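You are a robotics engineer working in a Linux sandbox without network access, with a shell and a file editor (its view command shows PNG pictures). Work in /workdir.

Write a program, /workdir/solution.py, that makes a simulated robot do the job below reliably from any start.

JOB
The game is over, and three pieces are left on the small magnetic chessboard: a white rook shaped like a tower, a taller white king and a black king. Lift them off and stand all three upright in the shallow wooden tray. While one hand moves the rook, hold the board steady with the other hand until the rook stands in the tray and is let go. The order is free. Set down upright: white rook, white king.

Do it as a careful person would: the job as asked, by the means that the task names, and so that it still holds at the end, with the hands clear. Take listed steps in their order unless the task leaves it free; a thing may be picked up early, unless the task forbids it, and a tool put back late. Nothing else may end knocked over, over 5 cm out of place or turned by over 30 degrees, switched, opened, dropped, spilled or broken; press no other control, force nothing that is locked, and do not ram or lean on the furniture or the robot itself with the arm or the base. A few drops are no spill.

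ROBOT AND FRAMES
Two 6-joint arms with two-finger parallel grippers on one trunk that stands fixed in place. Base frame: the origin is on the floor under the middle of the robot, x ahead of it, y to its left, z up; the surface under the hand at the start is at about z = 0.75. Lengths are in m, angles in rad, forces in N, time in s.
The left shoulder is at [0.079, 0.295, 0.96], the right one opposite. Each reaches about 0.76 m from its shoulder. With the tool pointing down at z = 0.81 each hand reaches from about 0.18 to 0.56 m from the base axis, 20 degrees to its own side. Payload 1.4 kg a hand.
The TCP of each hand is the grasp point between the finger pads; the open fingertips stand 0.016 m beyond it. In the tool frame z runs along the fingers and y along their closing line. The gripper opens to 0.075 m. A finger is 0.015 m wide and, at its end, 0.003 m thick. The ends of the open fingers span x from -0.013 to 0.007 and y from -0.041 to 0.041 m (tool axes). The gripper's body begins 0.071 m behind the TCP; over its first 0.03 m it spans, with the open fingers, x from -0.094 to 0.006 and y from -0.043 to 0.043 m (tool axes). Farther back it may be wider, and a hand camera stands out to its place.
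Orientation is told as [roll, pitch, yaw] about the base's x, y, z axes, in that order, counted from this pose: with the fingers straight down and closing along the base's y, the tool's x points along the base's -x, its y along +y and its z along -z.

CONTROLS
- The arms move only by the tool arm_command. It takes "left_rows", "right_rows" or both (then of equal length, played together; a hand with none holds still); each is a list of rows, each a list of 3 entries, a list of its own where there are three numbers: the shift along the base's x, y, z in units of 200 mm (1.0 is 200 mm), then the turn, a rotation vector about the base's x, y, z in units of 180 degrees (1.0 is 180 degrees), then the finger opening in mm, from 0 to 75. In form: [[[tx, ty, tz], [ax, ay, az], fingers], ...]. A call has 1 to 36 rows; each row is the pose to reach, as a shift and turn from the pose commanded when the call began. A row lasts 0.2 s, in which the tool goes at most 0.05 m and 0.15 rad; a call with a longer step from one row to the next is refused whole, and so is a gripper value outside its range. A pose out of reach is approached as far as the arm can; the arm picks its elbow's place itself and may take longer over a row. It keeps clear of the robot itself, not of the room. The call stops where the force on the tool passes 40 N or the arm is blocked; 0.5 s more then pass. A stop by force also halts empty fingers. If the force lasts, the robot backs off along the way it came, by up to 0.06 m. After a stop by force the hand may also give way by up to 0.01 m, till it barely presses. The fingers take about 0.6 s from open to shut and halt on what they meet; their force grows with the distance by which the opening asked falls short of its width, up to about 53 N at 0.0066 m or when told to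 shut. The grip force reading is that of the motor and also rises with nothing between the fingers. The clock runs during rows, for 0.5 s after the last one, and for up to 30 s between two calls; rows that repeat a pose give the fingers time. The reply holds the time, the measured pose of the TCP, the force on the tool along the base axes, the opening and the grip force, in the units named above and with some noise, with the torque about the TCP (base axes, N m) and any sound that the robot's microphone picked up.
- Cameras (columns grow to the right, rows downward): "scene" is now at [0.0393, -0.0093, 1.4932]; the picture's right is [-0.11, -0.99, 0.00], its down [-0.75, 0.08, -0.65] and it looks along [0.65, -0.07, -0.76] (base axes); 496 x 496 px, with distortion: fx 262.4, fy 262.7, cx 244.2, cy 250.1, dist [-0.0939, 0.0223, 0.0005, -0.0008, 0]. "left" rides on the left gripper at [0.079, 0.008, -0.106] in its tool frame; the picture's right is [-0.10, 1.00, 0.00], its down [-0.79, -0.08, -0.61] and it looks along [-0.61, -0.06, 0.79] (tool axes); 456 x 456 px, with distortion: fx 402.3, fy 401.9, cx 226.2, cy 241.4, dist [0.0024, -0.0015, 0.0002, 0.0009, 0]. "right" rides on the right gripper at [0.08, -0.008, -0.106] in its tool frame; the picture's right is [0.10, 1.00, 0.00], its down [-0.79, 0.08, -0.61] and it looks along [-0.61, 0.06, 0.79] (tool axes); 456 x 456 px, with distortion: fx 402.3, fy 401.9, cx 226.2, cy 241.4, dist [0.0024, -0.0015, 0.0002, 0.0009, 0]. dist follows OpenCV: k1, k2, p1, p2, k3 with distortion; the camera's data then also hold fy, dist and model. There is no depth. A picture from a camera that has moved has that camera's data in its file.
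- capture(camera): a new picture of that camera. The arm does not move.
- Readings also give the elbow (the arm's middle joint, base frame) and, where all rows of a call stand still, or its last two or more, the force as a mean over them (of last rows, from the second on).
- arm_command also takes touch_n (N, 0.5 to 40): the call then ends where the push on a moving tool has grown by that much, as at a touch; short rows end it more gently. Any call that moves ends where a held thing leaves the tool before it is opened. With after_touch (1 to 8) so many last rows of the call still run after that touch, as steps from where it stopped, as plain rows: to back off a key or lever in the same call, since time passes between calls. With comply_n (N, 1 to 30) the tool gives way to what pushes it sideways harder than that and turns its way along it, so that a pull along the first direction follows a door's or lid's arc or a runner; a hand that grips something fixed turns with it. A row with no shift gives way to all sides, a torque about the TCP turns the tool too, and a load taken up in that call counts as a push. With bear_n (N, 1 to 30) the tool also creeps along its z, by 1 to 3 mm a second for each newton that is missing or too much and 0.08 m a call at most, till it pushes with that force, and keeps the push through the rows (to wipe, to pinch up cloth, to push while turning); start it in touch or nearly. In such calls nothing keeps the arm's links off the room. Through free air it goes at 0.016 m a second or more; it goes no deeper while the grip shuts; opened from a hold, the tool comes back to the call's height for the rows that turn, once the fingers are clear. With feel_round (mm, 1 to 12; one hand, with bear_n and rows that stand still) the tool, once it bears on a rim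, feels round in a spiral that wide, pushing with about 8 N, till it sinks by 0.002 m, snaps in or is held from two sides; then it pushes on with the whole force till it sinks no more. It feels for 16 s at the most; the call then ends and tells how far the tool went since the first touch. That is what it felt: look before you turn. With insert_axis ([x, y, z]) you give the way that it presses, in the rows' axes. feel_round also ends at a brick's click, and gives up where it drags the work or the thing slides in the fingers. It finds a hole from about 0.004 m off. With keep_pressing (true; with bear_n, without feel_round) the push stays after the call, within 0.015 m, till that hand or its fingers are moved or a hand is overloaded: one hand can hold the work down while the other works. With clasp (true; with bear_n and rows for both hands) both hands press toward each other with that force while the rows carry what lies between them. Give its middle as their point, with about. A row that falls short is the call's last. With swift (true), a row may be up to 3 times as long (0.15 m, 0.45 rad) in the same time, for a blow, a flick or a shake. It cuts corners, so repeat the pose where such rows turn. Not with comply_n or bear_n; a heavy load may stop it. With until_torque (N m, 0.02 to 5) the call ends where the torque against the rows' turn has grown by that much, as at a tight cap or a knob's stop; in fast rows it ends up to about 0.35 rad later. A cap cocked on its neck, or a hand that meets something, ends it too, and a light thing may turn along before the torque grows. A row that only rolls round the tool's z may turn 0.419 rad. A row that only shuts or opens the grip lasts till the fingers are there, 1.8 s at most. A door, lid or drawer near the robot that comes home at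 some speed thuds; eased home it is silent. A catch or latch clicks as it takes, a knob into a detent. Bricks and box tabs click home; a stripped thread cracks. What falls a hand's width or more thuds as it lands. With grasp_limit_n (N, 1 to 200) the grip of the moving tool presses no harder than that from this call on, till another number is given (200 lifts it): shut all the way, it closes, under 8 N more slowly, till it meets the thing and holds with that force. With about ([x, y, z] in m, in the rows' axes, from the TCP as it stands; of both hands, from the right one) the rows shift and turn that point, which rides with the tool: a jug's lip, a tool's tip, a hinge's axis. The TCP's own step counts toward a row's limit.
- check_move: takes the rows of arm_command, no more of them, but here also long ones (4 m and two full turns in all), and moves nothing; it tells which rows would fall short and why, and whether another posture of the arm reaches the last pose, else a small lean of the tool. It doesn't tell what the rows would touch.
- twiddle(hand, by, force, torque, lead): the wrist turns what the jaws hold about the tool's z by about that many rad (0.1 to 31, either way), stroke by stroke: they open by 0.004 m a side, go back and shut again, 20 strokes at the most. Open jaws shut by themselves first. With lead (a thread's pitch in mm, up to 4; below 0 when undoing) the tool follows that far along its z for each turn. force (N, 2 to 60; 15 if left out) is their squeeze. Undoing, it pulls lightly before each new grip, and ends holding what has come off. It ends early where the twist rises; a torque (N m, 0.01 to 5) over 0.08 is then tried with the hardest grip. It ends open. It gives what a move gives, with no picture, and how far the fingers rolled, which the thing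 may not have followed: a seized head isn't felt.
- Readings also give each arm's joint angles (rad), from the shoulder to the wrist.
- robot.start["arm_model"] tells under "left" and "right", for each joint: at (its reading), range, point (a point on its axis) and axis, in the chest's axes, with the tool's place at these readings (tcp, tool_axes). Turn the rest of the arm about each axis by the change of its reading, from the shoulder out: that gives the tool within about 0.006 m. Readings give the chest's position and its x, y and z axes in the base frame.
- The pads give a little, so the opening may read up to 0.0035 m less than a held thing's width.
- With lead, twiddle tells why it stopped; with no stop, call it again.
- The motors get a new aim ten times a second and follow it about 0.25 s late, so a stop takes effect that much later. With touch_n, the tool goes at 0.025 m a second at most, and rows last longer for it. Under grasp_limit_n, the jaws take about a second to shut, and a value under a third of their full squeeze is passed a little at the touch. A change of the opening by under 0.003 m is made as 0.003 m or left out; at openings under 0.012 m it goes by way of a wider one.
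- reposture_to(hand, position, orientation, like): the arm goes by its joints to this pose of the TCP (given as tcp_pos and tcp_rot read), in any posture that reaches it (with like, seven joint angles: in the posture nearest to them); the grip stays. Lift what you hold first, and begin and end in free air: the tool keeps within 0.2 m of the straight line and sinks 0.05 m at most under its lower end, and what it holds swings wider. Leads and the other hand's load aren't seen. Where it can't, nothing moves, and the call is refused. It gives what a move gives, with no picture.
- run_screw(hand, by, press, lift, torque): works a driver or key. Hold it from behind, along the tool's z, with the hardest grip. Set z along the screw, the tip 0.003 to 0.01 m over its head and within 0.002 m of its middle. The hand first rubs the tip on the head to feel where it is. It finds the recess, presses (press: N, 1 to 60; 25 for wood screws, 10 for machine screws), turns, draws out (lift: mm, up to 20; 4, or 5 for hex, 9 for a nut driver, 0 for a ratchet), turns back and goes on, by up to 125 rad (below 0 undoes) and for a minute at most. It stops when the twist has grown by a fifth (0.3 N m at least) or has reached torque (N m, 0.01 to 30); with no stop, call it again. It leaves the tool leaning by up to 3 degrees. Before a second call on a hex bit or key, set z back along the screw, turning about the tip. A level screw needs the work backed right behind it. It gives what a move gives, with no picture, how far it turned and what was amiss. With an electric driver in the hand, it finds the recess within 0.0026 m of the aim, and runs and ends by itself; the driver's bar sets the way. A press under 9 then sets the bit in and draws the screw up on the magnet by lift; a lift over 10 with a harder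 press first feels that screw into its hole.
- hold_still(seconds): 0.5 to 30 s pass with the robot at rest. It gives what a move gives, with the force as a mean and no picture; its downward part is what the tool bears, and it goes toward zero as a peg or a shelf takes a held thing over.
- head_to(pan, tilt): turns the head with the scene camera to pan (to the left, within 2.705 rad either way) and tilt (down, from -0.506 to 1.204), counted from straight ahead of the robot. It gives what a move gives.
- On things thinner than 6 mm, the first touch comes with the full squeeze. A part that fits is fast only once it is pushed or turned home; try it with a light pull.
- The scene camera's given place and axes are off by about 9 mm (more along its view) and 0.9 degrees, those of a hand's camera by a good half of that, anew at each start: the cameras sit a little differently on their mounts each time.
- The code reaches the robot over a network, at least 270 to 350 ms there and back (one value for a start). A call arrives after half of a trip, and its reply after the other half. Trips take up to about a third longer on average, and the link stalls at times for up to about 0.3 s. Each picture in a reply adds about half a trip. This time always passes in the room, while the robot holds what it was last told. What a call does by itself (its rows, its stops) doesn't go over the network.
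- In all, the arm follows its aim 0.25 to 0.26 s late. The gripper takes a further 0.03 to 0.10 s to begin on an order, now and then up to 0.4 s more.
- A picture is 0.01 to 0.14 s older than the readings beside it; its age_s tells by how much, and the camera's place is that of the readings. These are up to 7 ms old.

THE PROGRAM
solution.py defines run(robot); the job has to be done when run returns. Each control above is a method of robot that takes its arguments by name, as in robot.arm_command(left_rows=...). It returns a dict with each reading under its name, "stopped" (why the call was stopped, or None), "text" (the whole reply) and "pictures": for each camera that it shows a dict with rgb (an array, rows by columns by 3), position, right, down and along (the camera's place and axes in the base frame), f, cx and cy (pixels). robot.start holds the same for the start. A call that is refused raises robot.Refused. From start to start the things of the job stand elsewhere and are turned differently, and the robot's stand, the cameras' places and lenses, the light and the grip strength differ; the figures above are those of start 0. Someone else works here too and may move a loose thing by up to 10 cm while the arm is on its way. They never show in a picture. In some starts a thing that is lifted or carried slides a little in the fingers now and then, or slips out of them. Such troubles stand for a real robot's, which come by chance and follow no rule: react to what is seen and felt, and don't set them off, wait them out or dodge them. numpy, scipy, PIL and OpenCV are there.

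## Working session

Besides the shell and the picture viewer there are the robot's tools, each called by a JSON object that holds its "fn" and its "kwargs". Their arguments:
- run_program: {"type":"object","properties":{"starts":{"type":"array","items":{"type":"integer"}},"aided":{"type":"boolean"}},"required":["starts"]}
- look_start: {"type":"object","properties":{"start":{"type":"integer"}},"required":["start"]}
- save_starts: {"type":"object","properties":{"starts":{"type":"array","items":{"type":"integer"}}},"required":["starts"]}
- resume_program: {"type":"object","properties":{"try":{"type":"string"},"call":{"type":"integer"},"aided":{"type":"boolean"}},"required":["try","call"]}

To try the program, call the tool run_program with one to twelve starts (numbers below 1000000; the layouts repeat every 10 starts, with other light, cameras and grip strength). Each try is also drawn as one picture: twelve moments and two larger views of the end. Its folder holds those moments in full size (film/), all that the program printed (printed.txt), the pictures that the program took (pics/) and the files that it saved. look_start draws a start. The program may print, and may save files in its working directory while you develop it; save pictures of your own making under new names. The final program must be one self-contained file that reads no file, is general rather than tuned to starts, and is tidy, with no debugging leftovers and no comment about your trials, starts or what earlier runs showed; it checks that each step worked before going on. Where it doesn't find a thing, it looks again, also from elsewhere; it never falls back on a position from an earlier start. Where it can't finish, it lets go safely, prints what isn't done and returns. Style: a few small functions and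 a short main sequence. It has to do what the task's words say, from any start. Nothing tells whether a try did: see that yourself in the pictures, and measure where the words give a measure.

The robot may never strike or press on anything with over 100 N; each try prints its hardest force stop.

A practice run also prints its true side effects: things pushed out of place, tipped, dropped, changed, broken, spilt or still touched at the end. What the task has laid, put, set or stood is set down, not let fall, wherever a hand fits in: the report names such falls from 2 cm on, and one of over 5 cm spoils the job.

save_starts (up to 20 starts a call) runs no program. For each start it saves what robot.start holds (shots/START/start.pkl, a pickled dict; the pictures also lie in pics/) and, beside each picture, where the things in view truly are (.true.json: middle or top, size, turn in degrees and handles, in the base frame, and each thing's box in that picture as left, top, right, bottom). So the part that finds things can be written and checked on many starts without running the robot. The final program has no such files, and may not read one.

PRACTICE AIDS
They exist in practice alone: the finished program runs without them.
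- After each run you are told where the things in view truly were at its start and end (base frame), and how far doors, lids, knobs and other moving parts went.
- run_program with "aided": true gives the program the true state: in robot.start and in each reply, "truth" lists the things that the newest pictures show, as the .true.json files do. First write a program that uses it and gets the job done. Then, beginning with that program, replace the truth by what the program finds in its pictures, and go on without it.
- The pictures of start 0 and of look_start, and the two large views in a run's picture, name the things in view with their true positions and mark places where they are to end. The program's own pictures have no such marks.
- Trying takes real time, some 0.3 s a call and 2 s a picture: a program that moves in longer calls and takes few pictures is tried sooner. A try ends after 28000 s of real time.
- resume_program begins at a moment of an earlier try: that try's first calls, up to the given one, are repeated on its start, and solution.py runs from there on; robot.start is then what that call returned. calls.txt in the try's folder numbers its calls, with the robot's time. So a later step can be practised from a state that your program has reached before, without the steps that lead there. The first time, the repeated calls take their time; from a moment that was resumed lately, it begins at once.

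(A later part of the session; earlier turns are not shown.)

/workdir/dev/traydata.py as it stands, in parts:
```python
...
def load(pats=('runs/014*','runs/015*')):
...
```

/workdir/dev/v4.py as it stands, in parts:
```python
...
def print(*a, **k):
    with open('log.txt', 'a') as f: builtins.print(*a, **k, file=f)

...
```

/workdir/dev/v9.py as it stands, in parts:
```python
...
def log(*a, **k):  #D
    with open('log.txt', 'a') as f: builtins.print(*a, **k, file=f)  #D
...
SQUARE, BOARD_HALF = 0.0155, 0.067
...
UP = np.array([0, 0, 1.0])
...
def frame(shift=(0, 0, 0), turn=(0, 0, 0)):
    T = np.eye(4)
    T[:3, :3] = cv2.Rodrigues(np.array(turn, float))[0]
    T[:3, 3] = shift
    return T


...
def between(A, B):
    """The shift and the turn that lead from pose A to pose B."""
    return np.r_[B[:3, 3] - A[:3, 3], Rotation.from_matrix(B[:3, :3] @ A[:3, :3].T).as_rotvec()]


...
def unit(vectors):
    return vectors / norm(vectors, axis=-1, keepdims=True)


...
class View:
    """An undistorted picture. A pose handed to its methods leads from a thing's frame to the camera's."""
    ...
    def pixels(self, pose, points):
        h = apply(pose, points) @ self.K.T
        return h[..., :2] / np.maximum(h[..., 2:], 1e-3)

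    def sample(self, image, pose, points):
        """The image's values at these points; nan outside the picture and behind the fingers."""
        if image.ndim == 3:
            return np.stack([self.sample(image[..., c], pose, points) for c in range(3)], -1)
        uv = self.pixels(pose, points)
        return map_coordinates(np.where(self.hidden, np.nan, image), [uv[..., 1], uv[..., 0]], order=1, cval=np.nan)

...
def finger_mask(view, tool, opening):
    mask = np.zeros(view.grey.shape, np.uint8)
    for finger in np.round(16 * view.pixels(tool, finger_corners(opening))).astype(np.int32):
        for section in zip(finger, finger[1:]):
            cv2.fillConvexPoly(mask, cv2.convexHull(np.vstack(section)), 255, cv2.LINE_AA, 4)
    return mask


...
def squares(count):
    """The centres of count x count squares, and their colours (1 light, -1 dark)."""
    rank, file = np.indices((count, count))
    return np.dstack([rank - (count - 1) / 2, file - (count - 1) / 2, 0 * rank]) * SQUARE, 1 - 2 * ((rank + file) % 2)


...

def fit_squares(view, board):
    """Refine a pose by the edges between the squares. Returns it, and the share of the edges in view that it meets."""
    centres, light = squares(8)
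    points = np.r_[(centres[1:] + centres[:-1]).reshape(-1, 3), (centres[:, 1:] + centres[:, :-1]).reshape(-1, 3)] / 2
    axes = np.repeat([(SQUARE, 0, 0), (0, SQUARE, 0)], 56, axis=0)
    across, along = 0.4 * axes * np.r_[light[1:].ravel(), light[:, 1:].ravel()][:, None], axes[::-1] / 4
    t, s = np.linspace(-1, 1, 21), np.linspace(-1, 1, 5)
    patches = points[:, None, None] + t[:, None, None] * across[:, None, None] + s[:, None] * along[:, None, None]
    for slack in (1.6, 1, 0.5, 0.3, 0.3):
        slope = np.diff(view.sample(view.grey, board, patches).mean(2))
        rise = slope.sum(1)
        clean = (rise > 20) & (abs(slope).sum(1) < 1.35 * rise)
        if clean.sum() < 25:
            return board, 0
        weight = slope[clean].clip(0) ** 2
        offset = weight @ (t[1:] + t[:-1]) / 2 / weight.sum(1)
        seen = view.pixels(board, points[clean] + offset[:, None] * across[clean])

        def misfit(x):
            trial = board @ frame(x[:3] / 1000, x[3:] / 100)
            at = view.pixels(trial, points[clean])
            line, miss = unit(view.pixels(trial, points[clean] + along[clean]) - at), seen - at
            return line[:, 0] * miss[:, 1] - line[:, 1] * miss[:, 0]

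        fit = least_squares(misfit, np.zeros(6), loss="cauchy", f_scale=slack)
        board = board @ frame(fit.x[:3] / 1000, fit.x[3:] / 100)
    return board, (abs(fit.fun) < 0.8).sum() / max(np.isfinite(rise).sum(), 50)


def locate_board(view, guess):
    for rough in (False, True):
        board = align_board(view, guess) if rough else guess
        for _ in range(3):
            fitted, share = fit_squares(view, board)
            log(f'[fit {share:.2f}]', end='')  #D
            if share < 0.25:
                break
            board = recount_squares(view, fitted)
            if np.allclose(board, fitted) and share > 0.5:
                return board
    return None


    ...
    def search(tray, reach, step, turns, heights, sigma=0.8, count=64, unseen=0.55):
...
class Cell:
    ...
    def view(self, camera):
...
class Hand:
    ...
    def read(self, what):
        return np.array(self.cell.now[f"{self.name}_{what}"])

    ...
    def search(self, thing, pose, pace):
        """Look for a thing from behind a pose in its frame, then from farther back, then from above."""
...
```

```bash
cd /workdir; sed -n 520,1010p dev/v9.py
```

```text
        points, axes = np.swapaxes(hinges, 0, 1)
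        return T, np.hstack([np.cross(axes, T[:3, 3] - points), axes]).T

    def inverse(self, goal, q, elbow):
        """Joint angles near q that reach goal with the elbow bent by at least so much, or None."""
        low, high = self.limits.T + [[0.04], [-0.04]]
        low[2] = elbow
        for _ in range(25):
            T, jacobian = self.forward(q)
            miss = between(T, goal)
            if norm(miss) < 2e-5:
                return q
            step = np.linalg.solve(jacobian.T @ jacobian + 1e-6 * np.eye(6), jacobian.T @ miss)
            q = np.clip(q + step / max(1, abs(step).max() / 0.4), low, high)
        return None

    def reaches(self, pose, elbow=0.55):
        guess = np.array([-self.side * self.bearing(pose[:3, 3]), 1.0, 1.2, 0.6, 1.57, 0])
        return self.inverse(pose @ inv(self.fix), guess, elbow) is not None

    def rows(self, steps):
        return {f"{self.name}_rows": [[list(step[:3] / 0.2), list(step[3:] / np.pi), self.jaws] for step in steps]}

    def is_free(self, pose):
        """Whether the robot finds the way there clear of its body and its other arm, with some room to spare."""
        way = between(self.read_pose(), moved(pose, (-0.02, -0.012 * self.side, 0)) @ inv(self.fix))
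        reply = self.cell.robot.check_move(**self.rows([way]))  #D
        log('   check', reply['text'][:110])  #D
        return "would meet" not in self.cell.robot.check_move(**self.rows([way]))["text"]

    def follow(self, aims, keep, **options):
        """Play a list of joint aims; keep is the share of the last aim's lead that the next call allows for."""
        origin = self.forward(self.angles() + self.lead)[0]
        steps = [between(origin, self.forward(aim)[0]) for aim in aims]
        self.cell.act("arm_command", **self.rows(steps), **options)
        self.lead = np.zeros(6) if "out of reach" in self.cell.now["text"] else keep * (aims[-1] - self.angles())

    def move(self, goal, pace=0.025):
        """Go to goal, rising early and sinking late, with each joint's aim ahead of it by its play."""
        path = [self.angles()]
        start = self.forward(path[0])[0]
        way = between(self.read_pose(), goal @ inv(self.fix))
        parts = np.linspace(0, 1, 21)[1:, None]
        shifts = parts * way[:3] + parts * (1 - parts) * min(abs(way[2]), norm(way[:2])) * UP
        for shift, turn in zip(shifts, parts * way[3:]):
            q = self.inverse(moved(start, shift, turn), path[-1], 0.3)
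            if q is not None:
                path.append(q)
        if q is None or len(path) < 12:
            raise Trouble(f"the {self.name} hand cannot reach there")
        strides = norm(np.diff([self.forward(q)[0][:3, 3] for q in path], axis=0), axis=1)
        rows = np.maximum(abs(np.diff(path, axis=0)).max(1) / min(0.08, 6 * pace), strides / pace + 1e-6)
        rows = np.r_[0, rows.cumsum()]
        t = np.linspace(0, 1, min(int(rows[-1]) + 3, 32))
        eased = rows[-1] * (0.3 * t + 0.7 * t ** 2 * (3 - 2 * t))
        path = np.column_stack([np.interp(eased, rows, joint) for joint in np.transpose(path)])
        lead, aims = np.zeros(6), []
        for q, ahead in zip(path, path[1:]):
            lead = np.where(abs(ahead - q) * len(path) > 1.5e-3, np.sign(ahead - q) * PLAY, lead)
            aims += [ahead + lead] if aims else [q + lead, ahead + lead]
        self.follow(aims + [aims[-1], aims[-1], path[-1]], 0.7)
        miss, now = between(self.pose(), goal), self.cell.now  #D
        MOVES.append(dict(hand=self.name, q0=path[0], q=path[-1], got=self.angles(), lead=lead, miss=miss, way=way))  #D
        log(f"  t={now['time_s']} {self.name} move", mm(way[:3]), 'miss', mm(miss[:3]), 'F', now[self.name + '_contact_force'], 'op', now[self.name + '_opening'], *[l for l in now['text'].split('\n') if not l.startswith(('left_', 'right_', 'chest', 'head', 'time', 'left joints', 'right joints'))])  #D

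    def confirm(self, goal, within):
        if self.off(goal) > within:
            raise Trouble(f"the {self.name} hand has not got where it should be")

    def settle(self, goal, pace):
        for _ in range(4):
            self.move(goal, pace)
            if self.off(goal) < 0.003:
                break
        self.confirm(goal, 0.006)

    def rise(self, height):
        self.move(moved(self.pose(), height * UP), 0.005)

    def park(self):
        goal = tool_pose(np.array([0.30, 0.30 * self.side, 0.955]), 0, 0)
        if self.off(goal) > 0.03:
            self.move(goal, 0.03)

    def press(self, force):
        """Let the soft joints push straight down with this force. Returns how far the hand sank."""
        q, height = self.angles(), self.pose()[2, 3]
        before = self.pose()  #D
        lead = -force * self.forward(q)[1][2] / STIFFNESS
        self.follow([q + self.lead + part * (lead - self.lead) for part in (0.25, 0.5, 0.75, 1, 1, 1)], 1)
        log('  press', force, 'moved', mm(between(before, self.pose())[:3]), self.cell.now.get(self.name + '_mean force'))  #D
        return height - self.pose()[2, 3]

    def grip(self, opening):
        self.jaws = opening
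        before = self.pose()  #D
        self.follow([self.angles() + self.lead] * 3, 1, grasp_limit_n=15)
        log(f"  {self.name} grip", opening, self.read('opening'), self.read('finger_force'), mm(between(before, self.pose())[:3]))  #D

    def has_piece(self):
        return self.jaws == 0 and self.read("opening") > 0.002

    def look(self):
        view = self.cell.view(self.name)
        view.hidden = cv2.dilate(finger_mask(view, self.mount, self.read("opening")), np.ones((7, 7))) > 0
        DEBUG[-1].update(mount=self.mount, pose=self.pose(), tag=traceback.extract_stack()[-3].name + '/' + traceback.extract_stack()[-4].name, things=dict(self.things))  #D
        return view

    def sight(self, thing):
        """Measure the board or tray, and by it the hand's height and tilt. Returns (view, its pose there) or None."""
        view = self.look()
        read = view.pose @ self.read_mount
        tool = read @ self.fix
        seen = {"board": locate_board, "tray": locate_tray}[thing](view, self.mount @ inv(tool) @ self.things[thing])
        if seen is None:
            log('   no sight of', thing)  #D
            return None
        in_hand = inv(self.mount) @ seen
        level = moved(tool, 0, Rotation.align_vectors([UP], [(tool @ in_hand)[:3, 2]])[0].as_rotvec())
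        level[2, 3] += TABLE_Z + SURFACE[thing] - (level @ in_hand)[2, 3]
        log('   sight', self.name, thing, 'dz', mm(between(tool, level)[2]), np.degrees(between(tool, level)[3:5]).round(1), 'moved', mm(between(self.things[thing], level @ in_hand)[:2]), np.degrees(between(self.things[thing], level @ in_hand)[5]).round(1), 'crept', mm(norm(read[:3, 3] - self.read_pose()[:3, 3])))  #D
        if norm(between(tool, level) / [1, 1, 0.04, 0.2, 0.2, 1]) > 1:
            return None
        self.fix, self.things[thing] = inv(read) @ level, level @ in_hand
        DEBUG[-1].update(seen=seen, thing=thing, pose=self.pose())  #D
        return view, seen

    def overlook(self, point, dip=0.73):
        """Bring the camera to where it looks down on point from as near as the arm allows."""
        yaw = self.bearing(point)
        for distance in np.arange(0.21, 0.5, 0.03):
            for angle in np.arange(dip, 0.5, -0.1):
                eye = point + distance * (np.sin(angle) * UP - np.cos(angle) * toward(yaw))
                pose = tool_pose(eye, yaw, 1.2 - angle, at=inv(self.mount)[:3, 3])
                if self.reaches(pose, 0.7):
                    return self.move(pose)
        raise Trouble(f"the {self.name} camera cannot get a view")

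    def search(self, thing, pose, pace):
        """Look for a thing from behind a pose in its frame, then from farther back, then from above."""
        for back in (0.04, 0.09):
            self.move(self.things[thing] @ moved(pose, -back * toward(heading(pose[:, 2]))), pace)
            if sight := self.sight(thing):
                return sight
        self.overlook(self.things[thing][:3, 3])
        if sight := self.sight(thing):
            return sight
        raise Trouble(f"the {thing} is not where it was")

    def approach(self, thing, pose, aside, pace=0.025):
        """Go to a pose in a thing's frame by way of a look from beside it. Returns the last sight of the thing."""
        sight = self.search(thing, moved(pose, aside), pace)
        for _ in range(4):
            self.move(self.things[thing] @ pose, 0.008)
            sight = self.sight(thing) or sight
            if self.off(self.things[thing] @ pose) < 0.005:
                break
        self.confirm(self.things[thing] @ pose, 0.012)
        return sight


# ---------------------------------------------------------------- planning

def clearance(hand, pose, feet):
    """The least gap between the open fingers or the camera at this pose and pieces that stand at feet."""
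    corners = finger_corners(0.021)
    camera = apply(inv(hand.mount), grid((0, 0, 0), 0.02, 0.01))
    points = apply(pose, np.r_[np.linspace(corners[:, :-1], corners[:, 1:], 5).reshape(-1, 3), camera])
    gaps = [norm(points - foot - UP * (points - foot)[:, 2:].clip(0, 0.021), axis=1).min() - 0.005 for foot in feet]
    return min(gaps, default=1)


def other_pieces(cell, hand, name):
    return [apply(hand.things[thing], foot) for thing, feet in (("board", cell.pieces), ("tray", cell.placed))
            for other, foot in feet.items() if other != name]


def roomiest(cell, hand, name, poses):
    """The first of these poses that keeps clear of the other pieces, else the one that comes nearest to it."""
    best, room = None, -np.inf
    for pose in poses:
        gap = clearance(hand, pose, other_pieces(cell, hand, name))
        log('   gap', mm(gap))  #D
        if gap > room:
            best, room = pose, gap
        if room > 0.006:
            break
    return best


def tilt_of(pose):
    return np.arccos(-pose[2, 2])


def next_spots(cell, hand):
    """The pieces go in an even row along the tray, if possible from the end that is farther from the hand."""
    tray, row = hand.things["tray"], [foot[0] for foot in cell.placed.values()]
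    if row:
        along = [row[-1] - (row[-1] + np.sign(row[0]) * ROW_END) / (len(PROFILES) - len(row))]
    else:
        along = np.sign(tray[:3, 0] @ (tray[:3, 3] - hand.points[0])) * np.array([ROW_END, -ROW_END])
    return [apply(tray, (x, 0, 0)) for x in along]


def puts(cell, hand, held, turns):
    """Poses within reach that stand a piece, held like this, in the tray with the camera clear of the table."""
    lean = frame(turn=(0, max(tilt_of(inv(held)) - 0.91, 0), 0))
    for spot in next_spots(cell, hand):
        for turn in turns:
            pose = frame(spot, (hand.bearing(spot) + turn) * UP) @ lean @ inv(held)
            if hand.reaches(moved(pose, LIFT * UP), 0.5):
                yield pose


def grasps(cell, hand, name):
    """Poses that pinch a piece's stem, each as steep as lets the arm reach both it and the tray with a bent elbow."""
    foot = apply(hand.things["board"], cell.pieces[name])
    for yaw in hand.bearing(foot) + TURNS:
        for tilt in np.radians(np.arange(30, 62)):
            tip = foot + 0.43 * PROFILES[name][-1, 0] * UP + (0.009 * np.sin(tilt) - 0.006) * toward(yaw)
            pose = tool_pose(tip, yaw, tilt)
            if hand.reaches(moved(pose, LIFT * UP), np.interp(tilt, (0.78, 1.0), (0.9, 0.5))):
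                if list(puts(cell, hand, inv(pose) @ frame(foot, yaw * UP), turns=[0.3])):
                    yield pose
                    break


def plan_grasp(cell, name, hands):
    """The hand that takes the piece best, and its grasp in the board's frame."""
    plans = []
    for hand in hands:
        pose = roomiest(cell, hand, name, grasps(cell, hand, name))
        if pose is not None:
            plans.append((-tilt_of(pose) - 0.03 * hand.side, hand, inv(hand.things["board"]) @ pose))
    if not plans:
        raise Trouble(f"no hand reaches both the {name} and the tray")
    return best_of(plans)[1:]


def plan_put(cell, hand, name):
    """The pose, in the tray's frame, that stands the held piece on its spot, clear of the robot itself."""
    poses = (pose for pose in puts(cell, hand, hand.held, TURNS) if hand.is_free(pose))
    pose = roomiest(cell, hand, name, poses)
    if pose is None:
        raise Trouble("the tray is out of reach")
    return inv(hand.things["tray"]) @ pose


# ---------------------------------------------------------------- the steps of the job

def look_around(cell):
    """Find board and tray with the scene camera, turning the head till both show clearly."""
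    scores = {"board": 0.38, "tray": 0.38}
    for pan, tilt in ((0, 0.98), (0.35, 0.9), (-0.35, 0.9), (0, 0.75)):
        cell.act("head_to", pan=pan, tilt=tilt)
        view = cell.view("scene")
        for thing, (score, pose) in (("board", find_board(view)), ("tray", find_tray(view))):
            log('scene', thing, round(float(score), 2), mm(pose[:2, 3]), np.degrees(heading(pose[:, 0])).round())  #D
            if score > scores[thing]:
                turned_round = pose[:, 0] @ cell.things.get(thing, pose)[:, 0] < 0
                scores[thing], cell.things[thing] = score, pose @ frame(turn=np.pi * turned_round * UP)
        if min(scores.values()) > 0.57:
            return
    if min(scores.values()) <= 0.38:
        raise Trouble("the board and the tray are not both in sight")


def inspect_board(cell, hand, dips):
    """Look the board over with a hand's camera; the first time, also locate that hand's fingers."""
    board = hand.things["board"] = cell.things["board"]
    for dip in dips:
        if hand.views:
            hand.views.append(hand.look())
        hand.overlook(board[:3, 3], dip)
        if hand.views:
            mount = locate_fingers(hand.views + [hand.look()], hand.mount, hand.read("opening"))
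            if mount is None:
                continue
            hand.mount, hand.views = mount, None
        if sight := hand.sight("board"):
            hand.things["tray"] = moved(cell.things["tray"], between(board, hand.things["board"])[:3])
            hand.park()
            return sight
    raise Trouble(f"the {hand.name} camera cannot make out the board")


def survey(cell, attempt):
    """Find the board, the tray and the pieces that are not yet in it, from other angles at each attempt."""
    for hand in cell.hands:
        hand.park()
    look_around(cell)
    sights = [inspect_board(cell, hand, np.roll((0.73, 0.95, 0.6), -(attempt // 2))) for hand in cell.hands]
    cell.pieces = find_pieces(sights, [name for name in PROFILES if name not in cell.placed])


def is_holding_board(hand):
    if not hand.sight("board"):
        return False
    tip = apply(inv(hand.things["board"]) @ hand.pose(), TIP)
    log('   tip on board', mm(tip), hand.read('contact_force'))  #D
    return abs(tip[2]) < 0.004 and abs(tip[:2]).max() < BOARD_HALF and hand.read("contact_force")[2] > 4


def hold_board(cell, hand):
    """Press the shut fingertips on a free spot of the board's border, on this hand's side."""
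    board = hand.things["board"]
    spots = [np.array([x, y, 0]) for a in (-0.04, 0.04) for b in (-0.054, 0.054) for x, y in ((a, b), (b, a))]
    free = [spot for spot in spots if all(norm(spot - foot) > 0.035 for foot in cell.pieces.values())]
    tip = max(apply(board, free or spots), key=lambda point: hand.side * point[1] - point[0] / 2)
    poses = (tool_pose(tip, hand.bearing(tip) + 0.2 * hand.side, tilt, -0.25 * hand.side) for tilt in np.arange(0.6, 1, 0.03))
    pose = next((inv(board) @ pose for pose in poses if hand.reaches(moved(pose, LIFT * UP), 0.6)), None)
    if pose is None:
        raise Trouble("the board is out of reach")
    hand.jaws = 0
    hand.approach("board", moved(pose, LIFT * UP), 0.02 * UP)
    hand.move(hand.things["board"] @ pose, 0.005)
    hand.pressing = True
    for force in (4, 8, 8, 8):
        if hand.press(force) < 0.003 and force == 8 and is_holding_board(hand):
            return
    raise Trouble("the board is not held")


def release_board(hand):
    hand.press(0)
    hand.pressing = False
    hand.rise(LIFT)
    hand.park()


def pick(cell, hand, name, grasp):
    foot = cell.pieces[name]
    log('PICK', name, hand.name, np.degrees(tilt_of(grasp)).round())  #D
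    hand.jaws = 21
    sight = hand.approach("board", moved(grasp, LIFT * UP), 0.02 * UP)
    score, seen = best_on_board([(*sight, piece_evidence(*sight))], name, grid(foot, 0.004, 0.001))
    log('   piece', round(score, 2), mm(seen - foot))  #D
    if score < -0.25:
        raise Trouble(f"the {name} is not where it was")
    hand.settle(hand.things["board"] @ grasp, 0.006)
    hand.look()  #D
    hand.grip(0)
    if not hand.has_piece():
        raise Trouble(f"the fingers missed the {name}")
    if (hand.read("opening") > 0.0047) != (name == "white rook"):
        raise Trouble(f"what the fingers hold does not feel like the {name}")
    hand.taken = inv(hand.things["board"]) @ hand.pose()
    hand.held = inv(hand.taken) @ frame(foot, heading(grasp[:, 2]) * UP)
    hand.rise(LIFT)
    hand.look()  #D


def set_down(hand, pose):
    """Lower the held piece till it bears on something."""
    hand.move(moved(pose, 0.012 * UP), 0.006)
    hand.move(moved(pose, -0.002 * UP), 0.003)
    hand.confirm(pose, 0.01)
    hand.look()  #D
    if not any(hand.press(4) < 0.002 for _ in range(5)):
        raise Trouble("the piece finds nothing to stand on")
    hand.look()  #D
    hand.press(0)
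    hand.look()  #D


def let_go(hand):
    hand.held = None
    hand.grip(18)
    hand.rise(LIFT + 0.005)


def place(cell, hand, name):
    put = plan_put(cell, hand, name)
    spot = (put @ hand.held)[:3, 3]
    log('PLACE', name, mm(spot))  #D
    hand.approach("tray", moved(put, (LIFT + 0.004) * UP), -spot, 0.012)
    if not hand.has_piece():
        raise Trouble(f"the {name} has slipped from the fingers")
    set_down(hand, hand.things["tray"] @ put)
    cell.pieces.pop(name)
    cell.placed[name] = spot
    let_go(hand)
    if not_standing(cell, hand, [name]):
        hand.overlook(hand.things["tray"][:3, 3])
        if not_standing(cell, hand, [name]):
            print(f"The {name} is not seen standing in the tray.")


def not_standing(cell, hand, names):
    """Those of the named pieces that the hand's camera does not see standing where they were put."""
    sight, unseen = hand.sight("tray"), []
    for name in names:
        score, foot = best_outline(*sight, name, grid(cell.placed[name], 0.012, 0.0006)) if sight else (0, None)
        log('   stands', name, round(score, 2), None if foot is None else mm(foot))  #D
        if score > 0.35:
            cell.placed[name] = foot
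        else:
            unseen.append(name)
    return unseen


def transfer(cell, name):
    """Take one piece from the board to the tray; for the rook, the other hand holds the board meanwhile."""
    if name not in cell.pieces:
        raise Trouble(f"the {name} is not to be seen on the board")
    hands = cell.hands
    if name == "white rook":
        hands = [max(hands, key=lambda hand: hand.side * (hand.things["board"][:3, :3] @ cell.pieces[name])[1])]
    hand, grasp = plan_grasp(cell, name, hands)
    other = next(other for other in cell.hands if other is not hand)
    if name == "white rook":
        hold_board(cell, other)
    else:
        other.park()
    pick(cell, hand, name, grasp)
    place(cell, hand, name)
    if other.pressing:
        is_holding_board(other)  #D
        release_board(other)


def draw_back(hand):
    """Release the board, or stand a held piece back where it was taken, and draw the hand up."""
    if hand.pressing:
        release_board(hand)
    elif hand.held is not None and hand.has_piece():
        if hand.pose()[2, 3] < TABLE_Z + 0.045:
            hand.rise(LIFT)
        hand.approach("board", moved(hand.taken, LIFT * UP), 0.02 * UP, 0.012)
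        hand.settle(hand.things["board"] @ hand.taken, 0.006)
        let_go(hand)
    elif hand.pose()[2, 3] < TABLE_Z + 0.1:
        let_go(hand)


def back_off(cell):
    """After trouble, free both hands, the one on the board last."""
    for hand in sorted(cell.hands, key=lambda hand: hand.pressing):
        for _ in range(3):
            try:
                draw_back(hand)
                break
            except (Trouble, cell.robot.Refused) as trouble:
                print(f"Drawing back the {hand.name} hand: {trouble}")
    if any(hand.has_piece() for hand in cell.hands):
        raise Trouble("a piece cannot be set down without a fall")


def bring_to_tray(cell, name):
    for attempt in range(4):
        try:
            if attempt or not cell.pieces:
                survey(cell, attempt)
            transfer(cell, name)
        except (Trouble, cell.robot.Refused) as trouble:
            print(f"{name}: {trouble}")
            log('TROUBLE', name, trouble)  #D
            back_off(cell)
        if name in cell.placed:
            return


def check_tray(cell):
    """Look the tray over, with the second hand too if need be. Returns the pieces that are seen standing in it."""
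    unseen = list(cell.placed)
    for hand in cell.hands:
        hand.park()
    for hand in cell.hands:
        if unseen:
            hand.overlook(hand.things["tray"][:3, 3])
            unseen = not_standing(cell, hand, unseen)
            hand.park()
    return set(cell.placed) - set(unseen)


def run(robot):
    cell, standing = Cell(robot), set()
    try:
        for name in PROFILES:
            bring_to_tray(cell, name)
        standing = check_tray(cell)
    except (Trouble, robot.Refused) as trouble:
        print(f"Stopped: {trouble}")
    finally:  #D
        pickle.dump(DEBUG, open('debug.pkl', 'wb'))  #D
        pickle.dump(MOVES, open('moves.pkl', 'wb'))  #D
    missing = [name for name in PROFILES if name not in standing]
    print("Not seen standing in the tray: " + ", ".join(missing) if missing else "All three pieces stand in the tray.")
```

```bash
cd /workdir; ls runs | tail -60 | tr '\n' ' '; echo; cat dev/summ.py; echo ------; cat dev/t54.py; echo -----; cat dev/t53.py | head -60
```

```text
020_start55 020_start56 020_start57 020_start58 020_start59 020_start60 022_start100 022_start104 022_start105 022_start106 022_start109 022_start116 022_start119 022_start127 022_start130 023_start101 023_start107 024_start101 024_start102 024_start103 024_start104 024_start107 024_start108 024_start111 024_start113 025_start102 025_start105 025_start108 025_start113 025_start118 025_start128 026_start108 027_start115 027_start125 027_start128 027_start138 028_start210 028_start211 028_start212 028_start213 028_start214 028_start215 028_start216 028_start217 028_start218 028_start219 029_start211 029_start213 029_start215 032_start122 032_start133 032_start136 032_start150 032_start37 032_start406 032_start415 032_start421 032_start422 032_start428 032_start429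 
import re,glob,sys,numpy as np
for f in sorted(glob.glob(f'runs/{sys.argv[1]}*/log.txt')):
    T=open(f).read(); t={}
    for m in re.finditer(r'TRUTH (white rook|white king|black king|folding chessboard|wooden piece tray) \[([^\]]*)\]',T): t.setdefault(m[1],[]).append(np.array(m[2].split(),float))
    tilt=[int(max(x[-1] for x in t.get(n,[[0]]))) for n in ('white rook','black king','white king')]
    mv=[int(np.linalg.norm(t[n][-1][:2]-t[n][0][:2])) if n in t else -1 for n in ('folding chessboard','wooden piece tray')]
    miss=max(np.linalg.norm(np.array(m.split(),float)) for m in re.findall(r'miss \[([^\]]*)\]',T))
    tr=[max(map(float,re.findall(r'tray ([\d.]+)',m))) for m in re.findall(r'(?:\[tray [^\]]*\])+',T)]
    pc=re.findall(r'pieces (.*)',T); sc=re.findall(r"\((-?[\d.]+), \[",pc[0]) if pc else ''
    print(f[5:].split('/')[0][4:].ljust(9),'tilt',tilt,'moved',mv,'miss %.0f'%miss,'tray %.2f'%min(tr,default=0),'pc',*sc,'hov',*re.findall(r'piece (-?[\d.]+)',T),'st',*re.findall(r'stands \w+ \w+ ([\d.]+)',T),'nosight',T.count('no sight'),'npress',T.count('press 4'),*re.findall(r'TROUBLE (.*)',T))
------
# collect tray views
import pickle,glob,numpy as np,sys
out=[]
for f in sorted(glob.glob('runs/*/debug.pkl')):
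    if int(f[5:8])<12 or int(f[5:8])==22: continue
    for i,d in enumerate(pickle.load(open(f,'rb'))):
        tag=d.get('tag','')
        if d['camera']!='scene' and (tag=='approach/place' or tag.startswith('not_standing')):
            out.append(dict(run=f[5:].split('/')[0],i=i,camera=d['camera'],picture=d['picture'],mount=d['mount'],pose=d['pose'],things=d['things'],seen=d.get('seen'),tag=tag,opening=d['now'][d['camera']+'_opening']))
pickle.dump(out,open('/tmp/trays.pkl','wb'))
print(len(out),len({o['run'] for o in out}),sum(o['seen'] is None for o in out))
for o in out:
    if o['seen'] is None: print(o['run'],o['i'],end='; ')
-----
import re,glob,numpy as np,sys
A,B,C=[],[],[]
for f in sorted(sum((glob.glob(f'runs/{p}*/log.txt') for p in sys.argv[1:]),[])):
    T=re.sub(r'   TRUTH.*\n','',open(f).read())
    for m in re.finditer(r'miss \[([^\]]*)\].*\n  press 4 moved.*\n(?!  press 8)',T):
        v=np.array(m[1].split(),float)+[0,0,2*(int(f[5:8])>=23)]; A.append(np.linalg.norm(v))
        if A[-1]>6: print('put',f,v)
    for m in re.finditer(r'miss \[([^\]]*)\].*\n  \w+ grip 0',T):
        v=np.array(m[1].split(),float); B.append(np.linalg.norm(v))
        if B[-1]>3: print('pick',f,v)
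for X in A,B: print(len(X),np.percentile(X,[50,90,98,100]).round(1))
```

```bash
cd /workdir; cat > dev/t60.py <<'EOF'
# collect board views
import pickle,glob,numpy as np,sys,collections
out=[]
for f in sorted(glob.glob('runs/*/debug.pkl')):
    if int(f[5:8])<18 or int(f[5:8])==22: continue
    for i,d in enumerate(pickle.load(open(f,'rb'))):
        tag=d.get('tag','')
        if d['camera']!='scene' and 'mount' in d:
            out.append(dict(run=f[5:].split('/')[0],i=i,camera=d['camera'],picture=d['picture'],mount=d['mount'],pose=d['pose'],things=d['things'],seen=d.get('seen'),thing=d.get('thing'),tag=tag,truth=d['truth'],opening=d['now'][d['camera']+'_opening']))
print(collections.Counter(o['tag'] for o in out))
keep=[o for o in out if o['tag'] in('inspect_board/<listcomp>','inspect_board/survey','approach/pick','approach/hold_board','is_holding_board/hold_board','search/approach')]
pickle.dump(keep,open('/tmp/boards.pkl','wb'))
print(len(keep),len({o['run'] for o in keep}))
for o in keep:
    if o['truth']: print(o['truth']); break
EOF
python3 dev/t60.py; ls -la /tmp/boards.pkl; free -g; grep -v "move \[" runs/032_start428/log.txt | head -30; echo; grep -v "move \[" runs/032_start421/log.txt | head -60
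```

```text
Counter({'place/transfer': 444, 'transfer/bring_to_tray': 341, 'approach/pick': 322, 'approach/place': 307, 'survey/bring_to_tray': 214, 'inspect_board/survey': 180, 'not_standing/place': 157, 'approach/hold_board': 110, 'search/approach': 106, 'is_holding_board/hold_board': 63, 'not_standing/check_tray': 56, 'is_holding_board/transfer': 51, 'draw_back/back_off': 36, 'place/place': 27, 'survey/run': 8, 'back_off/run': 8, 'approach/draw_back': 6, 'blind/not_standing': 5, 'run/<module>': 4, 'blind/search': 3})
781 56
[{'name': 'white rook', 'centre': [0.646, 0.096, 0.77], 'size': [0.012, 0.012, 0.018], 'yaw': -98.0, 'tilt': 0, 'foot_top_z': [0.761, 0.779]}, {'name': 'folding chessboard', 'centre': [0.666, 0.15, 0.755], 'size': [0.139, 0.067, 0.011], 'yaw': -90.0, 'tilt': 0, 'foot_top_z': [0.75, 0.761]}, {'name': 'piece tray', 'top': [0.478, -0.063, 0.754], 'size': [0.102, 0.057], 'yaw': -158.0}, {'name': 'black king', 'centre': [0.692, 0.096, 0.773], 'size': [0.012, 0.012, 0.024], 'yaw': -90.0, 'tilt': 0, 'foot_top_z': [0.761, 0.785]}, {'name': 'white king', 'centre': [0.692, 0.127, 0.773], 'size': [0.012, 0.012, 0.024], 'yaw': -90.0, 'tilt': 0, 'foot_top_z': [0.761, 0.785]}, {'name': 'far chessboard half', 'centre': [0.735, 0.15, 0.758], 'moves': 'turns', 'axis': [0.0, 1.0, 0.0], 'pivot': [0.7, 0.15, 0.75], 'now': -0.0, 'shut_open': [180.0, 0.0]}, {'name': 'thin wire offcut', 'centre': [0.79, 0.064, 0.75], 'corners': [[0.826, 0.087, 0.75], [0.802, 0.089, 0.75], [0.779, 0.035, 0.75], [0.786, 0.018, 0.75]], 'top_z': 0.75}, {'name': 'round power plug', 'centre': [0.829, 0.046, 0.814], 'size': [0.009, 0.009, 0.033], 'yaw': -90.0, 'tilt': 90, 'foot_top_z': [0.809, 0.819]}, {'name': 'yellow gender changer', 'centre': [0.787, -0.02, 0.766], 'size': [0.032, 0.013, 0.012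], 'yaw': -47.0, 'tilt': 90, 'foot_top_z': [0.751, 0.781]}, {'name': 'grey serial plug', 'centre': [0.756, -0.048, 0.766], 'size': [0.032, 0.015, 0.066], 'yaw': -47.0, 'tilt': 90, 'foot_top_z': [0.75, 0.781]}, {'name': 'beige serial plug', 'centre': [0.811, 0.008, 0.761], 'size': [0.032, 0.015, 0.046], 'yaw': -90.0, 'tilt': 90, 'foot_top_z': [0.753, 0.769]}, {'name': '9 volt lead', 'centre': [0.864, 0.086, 0.764], 'corners': [[1.005, 0.123, 0.794], [0.998, 0.137, 0.786], [0.786, 0.069, 0.752], [0.796, 0.043, 0.752]], 'top_z': 0.814}, {'name': 'green wire', 'centre': [0.854, -0.018, 0.807], 'corners': [[0.89, 0.009, 0.816], [0.885, 0.014, 0.834], [0.844, -0.064, 0.762], [0.844, -0.064, 0.762]], 'top_z': 0.835}, {'name': 'beige serial lead', 'centre': [0.758, -0.084, 0.754], 'corners': [[0.788, 0.008, 0.761], [0.753, -0.007, 0.755], [0.772, -0.195, 0.76], [0.772, -0.195, 0.76]], 'top_z': 0.761}, {'name': 'wooden piece tray', 'centre': [0.478, -0.063, 0.757], 'size': [0.11, 0.065, 0.014], 'yaw': -158.0, 'tilt': 0, 'foot_top_z': [0.75, 0.764]}, {'name': 'controller board stack', 'centre': [0.886, 0.027, 0.787], 'size': [0.082, 0.074, 0.104], 'yaw': -90.0, 'tilt': 90, 'foot_top_z': [0.75, 0.824]}]
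-rw-r--r-- 1 agent agent 489816760 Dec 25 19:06 /tmp/boards.pkl
               total        used        free      shared  buff/cache   available
Mem:               3           0           2           0           1           3
Swap:              0           0           0
   TRUTH folding chessboard [516. 100. 755. -90.   0.]
   TRUTH white king [542.  77. 773. -90.   0.]
   TRUTH wooden piece tray [343. -52. 757. -71.   0.]
scene board 0.92 [556. 106.] 0.0
scene tray 0.73 [342. -48.] -70.0
   TRUTH white rook [496.  46. 770. -98.   0.]
   TRUTH black king [542.  46. 773. -90.   0.]
tips 0.991 [ 0.1  1.4 -0.1 -1.4]
[fit 0.00][fit 0.47][fit 0.44][fit 0.44]   no sight of board
[fit 0.42][recount] 1 -1[fit 0.48][fit 0.48][fit 0.48][fit 0.48][fit 0.48]   no sight of board
[fit 0.13][fit 0.46][fit 0.46][fit 0.46]   no sight of board
TROUBLE white rook the left camera cannot make out the board
  left grip 18 0.0179 0.0 [-0.8 -0.2  0.1]
scene board 0.92 [556. 106.] 0.0
scene tray 0.72 [342. -48.] -70.0
[fit 0.00][fit 0.43][fit 0.44][fit 0.44]   no sight of board
[fit 0.00][fit 0.48][fit 0.48][fit 0.48]   no sight of board
[fit 0.15][fit 0.45][fit 0.45][fit 0.45]   no sight of board
TROUBLE white rook the left camera cannot make out the board
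  left grip 18 0.0179 0.0 [ 0.1 -0.1 -0.1]
scene board 0.92 [556. 106.] 0.0
scene tray 0.73 [342. -48.] -70.0
[fit 0.00][fit 0.43][fit 0.41][fit 0.41]   no sight of board
[fit 0.13][fit 0.45][fit 0.45][fit 0.45]   no sight of board
[fit 0.39][recount] 1 -1[fit 0.44][fit 0.44][fit 0.44][fit 0.44][fit 0.44]   no sight of board
TROUBLE white rook the left camera cannot make out the board
scene board 0.92 [556. 106.] 0.0
scene tray 0.73 [342. -48.] -70.0
[fit 0.00][fit 0.44][fit 0.44][fit 0.44]   no sight of board
[fit 0.12][fit 0.44][fit 0.44][fit 0.44]   no sight of board

   TRUTH white rook [646.  96. 770. -98.   0.]
   TRUTH folding chessboard [666. 150. 755. -90.   0.]
   TRUTH black king [692.  96. 773. -90.   0.]
   TRUTH white king [692. 127. 773. -90.   0.]
   TRUTH wooden piece tray [ 478.  -63.  757. -158.    0.]
scene board 0.85 [728. 158.] 0.0
scene tray 0.78 [502. -60.] 22.0
tips 0.996 [ 0.1  0.9 -0.1 -0.9]
[fit 0.68][recount] -1 -1[fit 0.89]   sight left board dz -3.6 [1.1 1.1] moved [-26.9 -11.1] 0.0 crept 0.6
tips 0.993 [ 0.1 -0.7 -0.1  0.7]
[fit 0.66][recount] -2 0[fit 0.90]   sight right board dz -1.4 [-0.3 -0.6] moved [-28.7  -6.8] 1.4 crept 1.1
pieces {'white rook': (0.36, [-54.4, -54.0]), 'black king': (0.17, [-8.4, -54.0]), 'white king': (0.49, [-7.6, -22.8])} [1.02, 1.02]
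   gap 28.1
[fit 0.89]   sight left board dz 0.1 [ 0.2 -0.2] moved [-1.2 -0.1] -0.5 crept 0.7
[fit 0.89]   sight left board dz 0.0 [0.  0.1] moved [ 0.6 -0.5] 0.0 crept 0.2
  press 4 moved [ 0.2  0.4 -2.1] [0.48, 0.04, 3.81]
  press 8 moved [ 1.5  0.1 -1.6] [-1.24, 0.23, 8.98]
   TRUTH white rook [648.  95. 770. -99.   0.]
   TRUTH folding chessboard [669. 149. 755. -90.   0.]
   TRUTH black king [695.  95. 773. -90.   0.]
   TRUTH white king [695. 126. 773. -90.   0.]
[fit 0.00][fit 0.88]   sight left board dz 2.2 [-0.5 -0.3] moved [ 1.4 -0.5] -0.3 crept 0.3
   tip on board [-39.1  54.2   0.9] [-1.1  0.8  9.5]
PICK white rook right 55.0
[fit 0.76]   sight right board dz 1.2 [0.  0.3] moved [ 5.9 -1.7] -0.6 crept 1.0
[fit 0.70]   sight right board dz -0.1 [0.2 0.5] moved [-0.2 -1.3] -0.9 crept 0.6
   piece -0.36 [5.6 3.2 0. ]
TROUBLE white rook the white rook is not where it was
  right grip 18 0.0184 0.0 [1.2 0.3 4.1]
  press 0 moved [ 1.2 -0.2  3.3] [-5.15, 0.73, 0.46]
scene board 0.87 [732. 158.] 0.0
scene tray 0.79 [502. -60.] 22.0
[fit 0.67][recount] -1 -1[fit 0.87]   sight left board dz -2.7 [0.4 0.3] moved [-27.7 -12.9] -0.6 crept 0.5
[fit 0.00][fit 0.88]   sight right board dz -1.3 [-0.2 -0.9] moved [-28.1  -8.9] 0.8 crept 0.8
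pieces {'white king': (0.6, [-7.6, -23.2]), 'black king': (0.17, [-8.4, -54.0]), 'white rook': (0.1, [-54.8, -52.8])} [0.76, 0.87]
TROUBLE white rook the white rook is not to be seen on the board
scene board 0.87 [732. 158.] 0.0
scene tray 0.79 [502. -60.] 22.0
[fit 0.00][fit 0.92]   sight left board dz 0.5 [-0.1  0. ] moved [-27.6 -12.3] -0.5 crept 1.1
[fit 0.00][fit 0.92]   sight right board dz 0.3 [0.1 0.1] moved [-29.7  -7.6] 0.7 crept 0.7
pieces {'white rook': (0.45, [-54.0, -54.0]), 'black king': (0.14, [-8.8, -54.0]), 'white king': (0.52, [-7.2, -23.2])} [1.11, 1.11]
   gap 27.2
[fit 0.88]   sight left board dz -0.7 [ 0.2 -0.1] moved [-1.6 -1.9] -0.5 crept 1.0
[fit 0.88]   sight left board dz 0.6 [0.1 0.1] moved [1.  0.1] -0.2 crept 0.2
  press 4 moved [ 0.4  0.  -1.7] [-1.56, -0.07, 4.25]
  press 8 moved [ 2.6 -0.1 -1.6] [-5.55, 0.45, 8.06]
   TRUTH white rook [652.  95. 770. -99.   0.]
   TRUTH folding chessboard [673. 148. 755. -91.   0.]
   TRUTH black king [698.  93. 773. -91.   0.]
   TRUTH white king [699. 124. 773. -91.   0.]
[fit 0.88]   sight left board dz 2.3 [-0.4 -0.4] moved [2.1 0.9] -0.4 crept 0.5
   tip on board [-38.7  52.5   1.4] [-5.7  0.3  7.8]
PICK white rook right 56.0
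[fit 0.52]   sight right board dz 1.0 [0.1 0.8] moved [ 4.  -3.1] -1.4 crept 1.1
[fit 0.73]   sight right board dz -0.5 [-0.1 -0.1] moved [ 2.4 -0.7] 0.1 crept 1.3
   piece -0.44 [5.  3.6 0. ]
TROUBLE white rook the white rook is not where it was
  right grip 18 0.0184 0.0 [-0.1 -0.1 -0.8]
  press 0 moved [ 0.2 -1.1  3.1] [-7.82, 0.82, 0.52]
scene board 0.88 [736. 156.] 0.0
```

```bash
cd /workdir; cp dev/v9.py dev/v10.py; python3 - <<'EOF'
s=open('dev/v10.py').read()
old=s[s.index('def fit_squares'):s.index('def locate_board')]
new='''def fit_squares(view, board):
    """Refine a pose by the edges between the squares. Returns it, and the share of the edges in view that it meets."""
    centres, light = squares(8)
    points = np.r_[(centres[1:] + centres[:-1]).reshape(-1, 3), (centres[:, 1:] + centres[:, :-1]).reshape(-1, 3)] / 2
    to_light = np.repeat(np.eye(3)[:2], 56, axis=0) * np.r_[light[1:].ravel(), light[:, 1:].ravel()][:, None]
    across, along = 0.4 * SQUARE * to_light, 0.25 * SQUARE * np.cross(to_light, UP)
    t, s = np.linspace(-1, 1, 21), np.linspace(-1, 1, 5)
    patches = points[:, None, None] + t[:, None, None] * across[:, None, None] + s[:, None] * along[:, None, None]
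    for slack in (1.6, 1, 0.5, 0.3, 0.3):
        slope = np.diff(view.sample(view.grey, board, patches).mean(2))
        rise = slope.sum(1)
        clean = (rise > 20) & (abs(slope).sum(1) < 1.35 * rise)
        if clean.sum() < 25:
            return board, 0
        weight = slope[clean].clip(0) ** 2
        offset = weight @ (t[1:] + t[:-1]) / 2 / weight.sum(1)
        seen = view.pixels(board, points[clean] + offset[:, None] * across[clean])

        def misfit(x):
            """In pixels; x[6] is how far overexposure swells the light squares."""
            trial = board @ frame(x[:3] / 1000, x[3:6] / 100)
            at = view.pixels(trial, points[clean])
            line, miss = unit(view.pixels(trial, points[clean] + along[clean]) - at), seen - at
            return line[:, 0] * miss[:, 1] - line[:, 1] * miss[:, 0] - x[6]

        fit = least_squares(misfit, np.zeros(7), loss="cauchy", f_scale=slack)
        board = board @ frame(fit.x[:3] / 1000, fit.x[3:6] / 100)
    log(f'<{fit.x[6]:.1f}>', end='')  #D
    return board, (abs(fit.fun) < 0.8).sum() / max(np.isfinite(rise).sum(), 50)


'''
s=s.replace(old,new)
open('dev/v10.py','w').write(s)
EOF
cat > dev/t61.py <<'EOF'
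# offline board test: compare versions on stored views
import pickle,sys,numpy as np,cv2,importlib,re,warnings
warnings.simplefilter('ignore')
sys.path.insert(0,'dev')
from numpy.linalg import inv,norm
B=pickle.load(open('/tmp/boards.pkl','rb'))
mods=[importlib.import_module(m) for m in sys.argv[1].split(',')]
pat=sys.argv[2]; step=int(sys.argv[3]); gain=float(sys.argv[4]) if len(sys.argv)>4 else 1
res={m.__name__:[] for m in mods}
for o in [o for o in B if re.search(pat,o['run']) and (o['thing']=='board' or o['tag']=='inspect_board/survey')][::step]:
    line=f"{o['run']} {o['i']:2d} {o['camera'][0]} {o['tag'][:14]:14s}"
    for M in mods:
        buf=[]; M.log=lambda *a,**k: buf.append(' '.join(map(str,a)))
        p=dict(o['picture']); 
        if gain!=1: p['rgb']=np.uint8(np.clip(p['rgb']*gain,0,255))
        v=M.View(p); v.hidden=cv2.dilate(M.finger_mask(v,o['mount'],o['opening']),np.ones((7,7)))>0
        guess=o['mount']@inv(o['pose'])@o['things']['board']
        s=M.locate_board(v,guess)
        sh=re.findall(r'fit ([\d.]+)',''.join(buf))[-1]; bl=re.findall(r'<(.*?)>',''.join(buf))
        d=None if s is None or o['seen'] is None else M.between(o['seen'],s)
        res[M.__name__].append((float(sh),s is not None,0 if d is None else norm(d[:3])*1000,0 if d is None else np.degrees(norm(d[3:]))))
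        line+=f" | {sh} {bl[-1] if bl else ''} {'ok' if s is not None else 'NONE'} "+('' if d is None else f'{norm(d[:3])*1000:.1f}mm {np.degrees(norm(d[3:])):.1f}')
    if len(sys.argv)>5 or 'NONE' in line or any(r[-1][2]>3 for r in res.values()): print(line)
for k,r in res.items():
    r=np.array(r,float); print(k,len(r),'ok',r[:,1].sum(),'share pct',np.percentile(r[:,0],[0,5,25,50]).round(2),'d',np.percentile(r[:,2],[50,90,100]).round(1),np.percentile(r[:,3],[50,90,100]).round(1))
EOF
time python3 dev/t61.py v9,v10 start428 1 1 v | head -40
```

```text
032_start428  3 l inspect_board/ | 0.44  NONE  | 0.87 1.1 ok 
032_start428  4 l inspect_board/ | 0.48  NONE  | 0.90 0.8 ok 
032_start428  5 l inspect_board/ | 0.46  NONE  | 0.88 1.0 ok 
032_start428  7 l inspect_board/ | 0.44  NONE  | 0.87 1.0 ok 
032_start428  8 l inspect_board/ | 0.48  NONE  | 0.89 0.9 ok 
032_start428  9 l inspect_board/ | 0.45  NONE  | 0.88 1.0 ok 
032_start428 11 l inspect_board/ | 0.41  NONE  | 0.88 0.9 ok 
032_start428 12 l inspect_board/ | 0.45  NONE  | 0.88 1.0 ok 
032_start428 13 l inspect_board/ | 0.44  NONE  | 0.87 1.0 ok 
032_start428 15 l inspect_board/ | 0.44  NONE  | 0.89 0.9 ok 
032_start428 16 l inspect_board/ | 0.44  NONE  | 0.88 0.9 ok 
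032_start428 17 l inspect_board/ | 0.46  NONE  | 0.87 0.9 ok 
032_start428 19 l inspect_board/ | 0.46  NONE  | 0.88 0.8 ok 
032_start428 20 l inspect_board/ | 0.48  NONE  | 0.88 1.0 ok 
032_start428 21 l inspect_board/ | 0.45  NONE  | 0.87 1.0 ok 
032_start428 23 l inspect_board/ | 0.46  NONE  | 0.88 0.9 ok 
032_start428 24 l inspect_board/ | 0.44  NONE  | 0.87 0.9 ok 
032_start428 25 l inspect_board/ | 0.44  NONE  | 0.87 1.0 ok 
032_start428 27 l inspect_board/ | 0.47  NONE  | 0.88 1.1 ok 
032_start428 28 l inspect_board/ | 0.44  NONE  | 0.86 1.0 ok 
032_start428 29 l inspect_board/ | 0.43  NONE  | 0.87 1.1 ok 
032_start428 31 l inspect_board/ | 0.48  NONE  | 0.89 0.9 ok 
032_start428 32 l inspect_board/ | 0.45  NONE  | 0.87 1.0 ok 
032_start428 33 l inspect_board/ | 0.41  NONE  | 0.87 0.9 ok 
032_start428 35 l inspect_board/ | 0.44  NONE  | 0.87 1.0 ok 
032_start428 36 l inspect_board/ | 0.40  NONE  | 0.88 1.0 ok 
032_start428 37 l inspect_board/ | 0.46  NONE  | 0.88 0.8 ok 
032_start428 39 l inspect_board/ | 0.46  NONE  | 0.87 0.9 ok 
032_start428 40 l inspect_board/ | 0.44  NONE  | 0.87 0.9 ok 
032_start428 41 l inspect_board/ | 0.46  NONE  | 0.87 0.9 ok 
032_start428 43 l inspect_board/ | 0.46  NONE  | 0.88 0.9 ok 
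032_start428 44 l inspect_board/ | 0.43  NONE  | 0.86 1.1 ok 
032_start428 45 l inspect_board/ | 0.43  NONE  | 0.87 1.1 ok 
032_start428 47 l inspect_board/ | 0.47  NONE  | 0.89 0.8 ok 
032_start428 48 l inspect_board/ | 0.44  NONE  | 0.88 0.9 ok 
032_start428 49 l inspect_board/ | 0.45  NONE  | 0.87 1.0 ok 
v9 36 ok 0.0 share pct [0.4  0.41 0.44 0.45] d [0. 0. 0.] [0. 0. 0.]
v10 36 ok 36.0 share pct [0.86 0.87 0.87 0.88] d [0. 0. 0.] [0. 0. 0.]
real	0m12.119s
user	0m11.452s
sys	0m0.615s
```

```bash
cd /workdir; time python3 dev/t61.py v9,v10 '^(?!.*start428)' 2 1 | tail -20; time python3 dev/t61.py v9,v10 '^(?!.*start428)' 5 1.5 | tail -30
```

```text
029_start211 21 r inspect_board/ | 0.79  ok 0.0mm 0.0 | 0.91 0.4 ok 3.4mm 0.4
032_start421 25 r inspect_board/ | 0.91  ok 0.0mm 0.0 | 0.91 0.4 ok 3.4mm 0.6
v9 355 ok 355.0 share pct [0.56 0.73 0.81 0.86] d [0.  0.  2.1] [0.  0.  0.6]
v10 355 ok 355.0 share pct [0.66 0.73 0.81 0.86] d [0.1 0.7 3.4] [0.  0.2 0.8]
020_start51  8 l approach/hold_ | 0.47  NONE  | 0.91 0.8 ok 0.7mm 0.2
020_start51 23 l approach/pick  | 0.50  NONE  | 0.81 0.7 ok 0.2mm 0.2
020_start52 24 r approach/pick  | 0.43  NONE  | 0.86 0.6 ok 0.1mm 0.0
020_start59  3 l inspect_board/ | 0.47  NONE  | 0.89 0.8 ok 0.1mm 0.2
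023_start101  8 l approach/hold_ | 0.49  NONE  | 0.88 0.6 ok 0.2mm 0.1
027_start115 31 r approach/pick  | 0.44  NONE  | 0.88 0.7 ok 0.2mm 0.1
028_start211 10 r approach/pick  | 0.42  NONE  | 0.83 0.9 ok 1.1mm 0.4
029_start211  7 l search/approac | 0.46  NONE  | 0.90 0.9 ok 1.1mm 0.2
029_start211 12 r approach/pick  | 0.44  NONE  | 0.79 0.8 ok 0.4mm 0.2
029_start211 22 l search/approac | 0.48  NONE  | 0.92 0.9 ok 0.7mm 0.2
029_start211 27 r approach/pick  | 0.49  NONE  | 0.76 0.7 ok 0.6mm 0.1
029_start211 46 r inspect_board/ | 0.48  NONE  | 0.93 0.9 ok 3.3mm 0.5
029_start213 10 r search/approac | 0.47  NONE  | 0.77 0.5 ok 0.3mm 0.2
029_start213 25 r approach/pick  | 0.38  NONE  | 0.57 0.5 ok 0.6mm 0.1
029_start213 45 r inspect_board/ | 0.44  NONE  | 0.86 0.5 ok 0.1mm 0.0
032_start406  7 l search/approac | 0.44  NONE  | 0.93 1.2 ok 0.8mm 0.5
032_start406 21 l search/approac | 0.43  NONE  | 0.91 0.9 ok 0.4mm 0.1
032_start421  9 l is_holding_boa | 0.48  NONE  | 0.88 0.8 ok 0.8mm 0.2
032_start421 16 l inspect_board/ | 0.48  NONE  | 0.89 0.8 ok 0.1mm 0.1
032_start421 21 r search/approac | 0.24  NONE  | 0.80 1.4 ok 2.8mm 0.7
032_start421 27 l approach/hold_ | 0.47  NONE  | 0.89 0.9 ok 0.2mm 0.1
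v9 142 ok 121.0 share pct [0.24 0.44 0.6  0.78] d [0.2 1.2 2.8] [0.1 0.3 0.7]
v10 142 ok 142.0 share pct [0.57 0.75 0.81 0.85] d [0.1 0.7 3.3] [0.  0.2 0.7]
real	0m30.752s
user	0m29.850s
sys	0m1.272s

real	0m18.808s
user	0m17.757s
sys	0m1.200s
```

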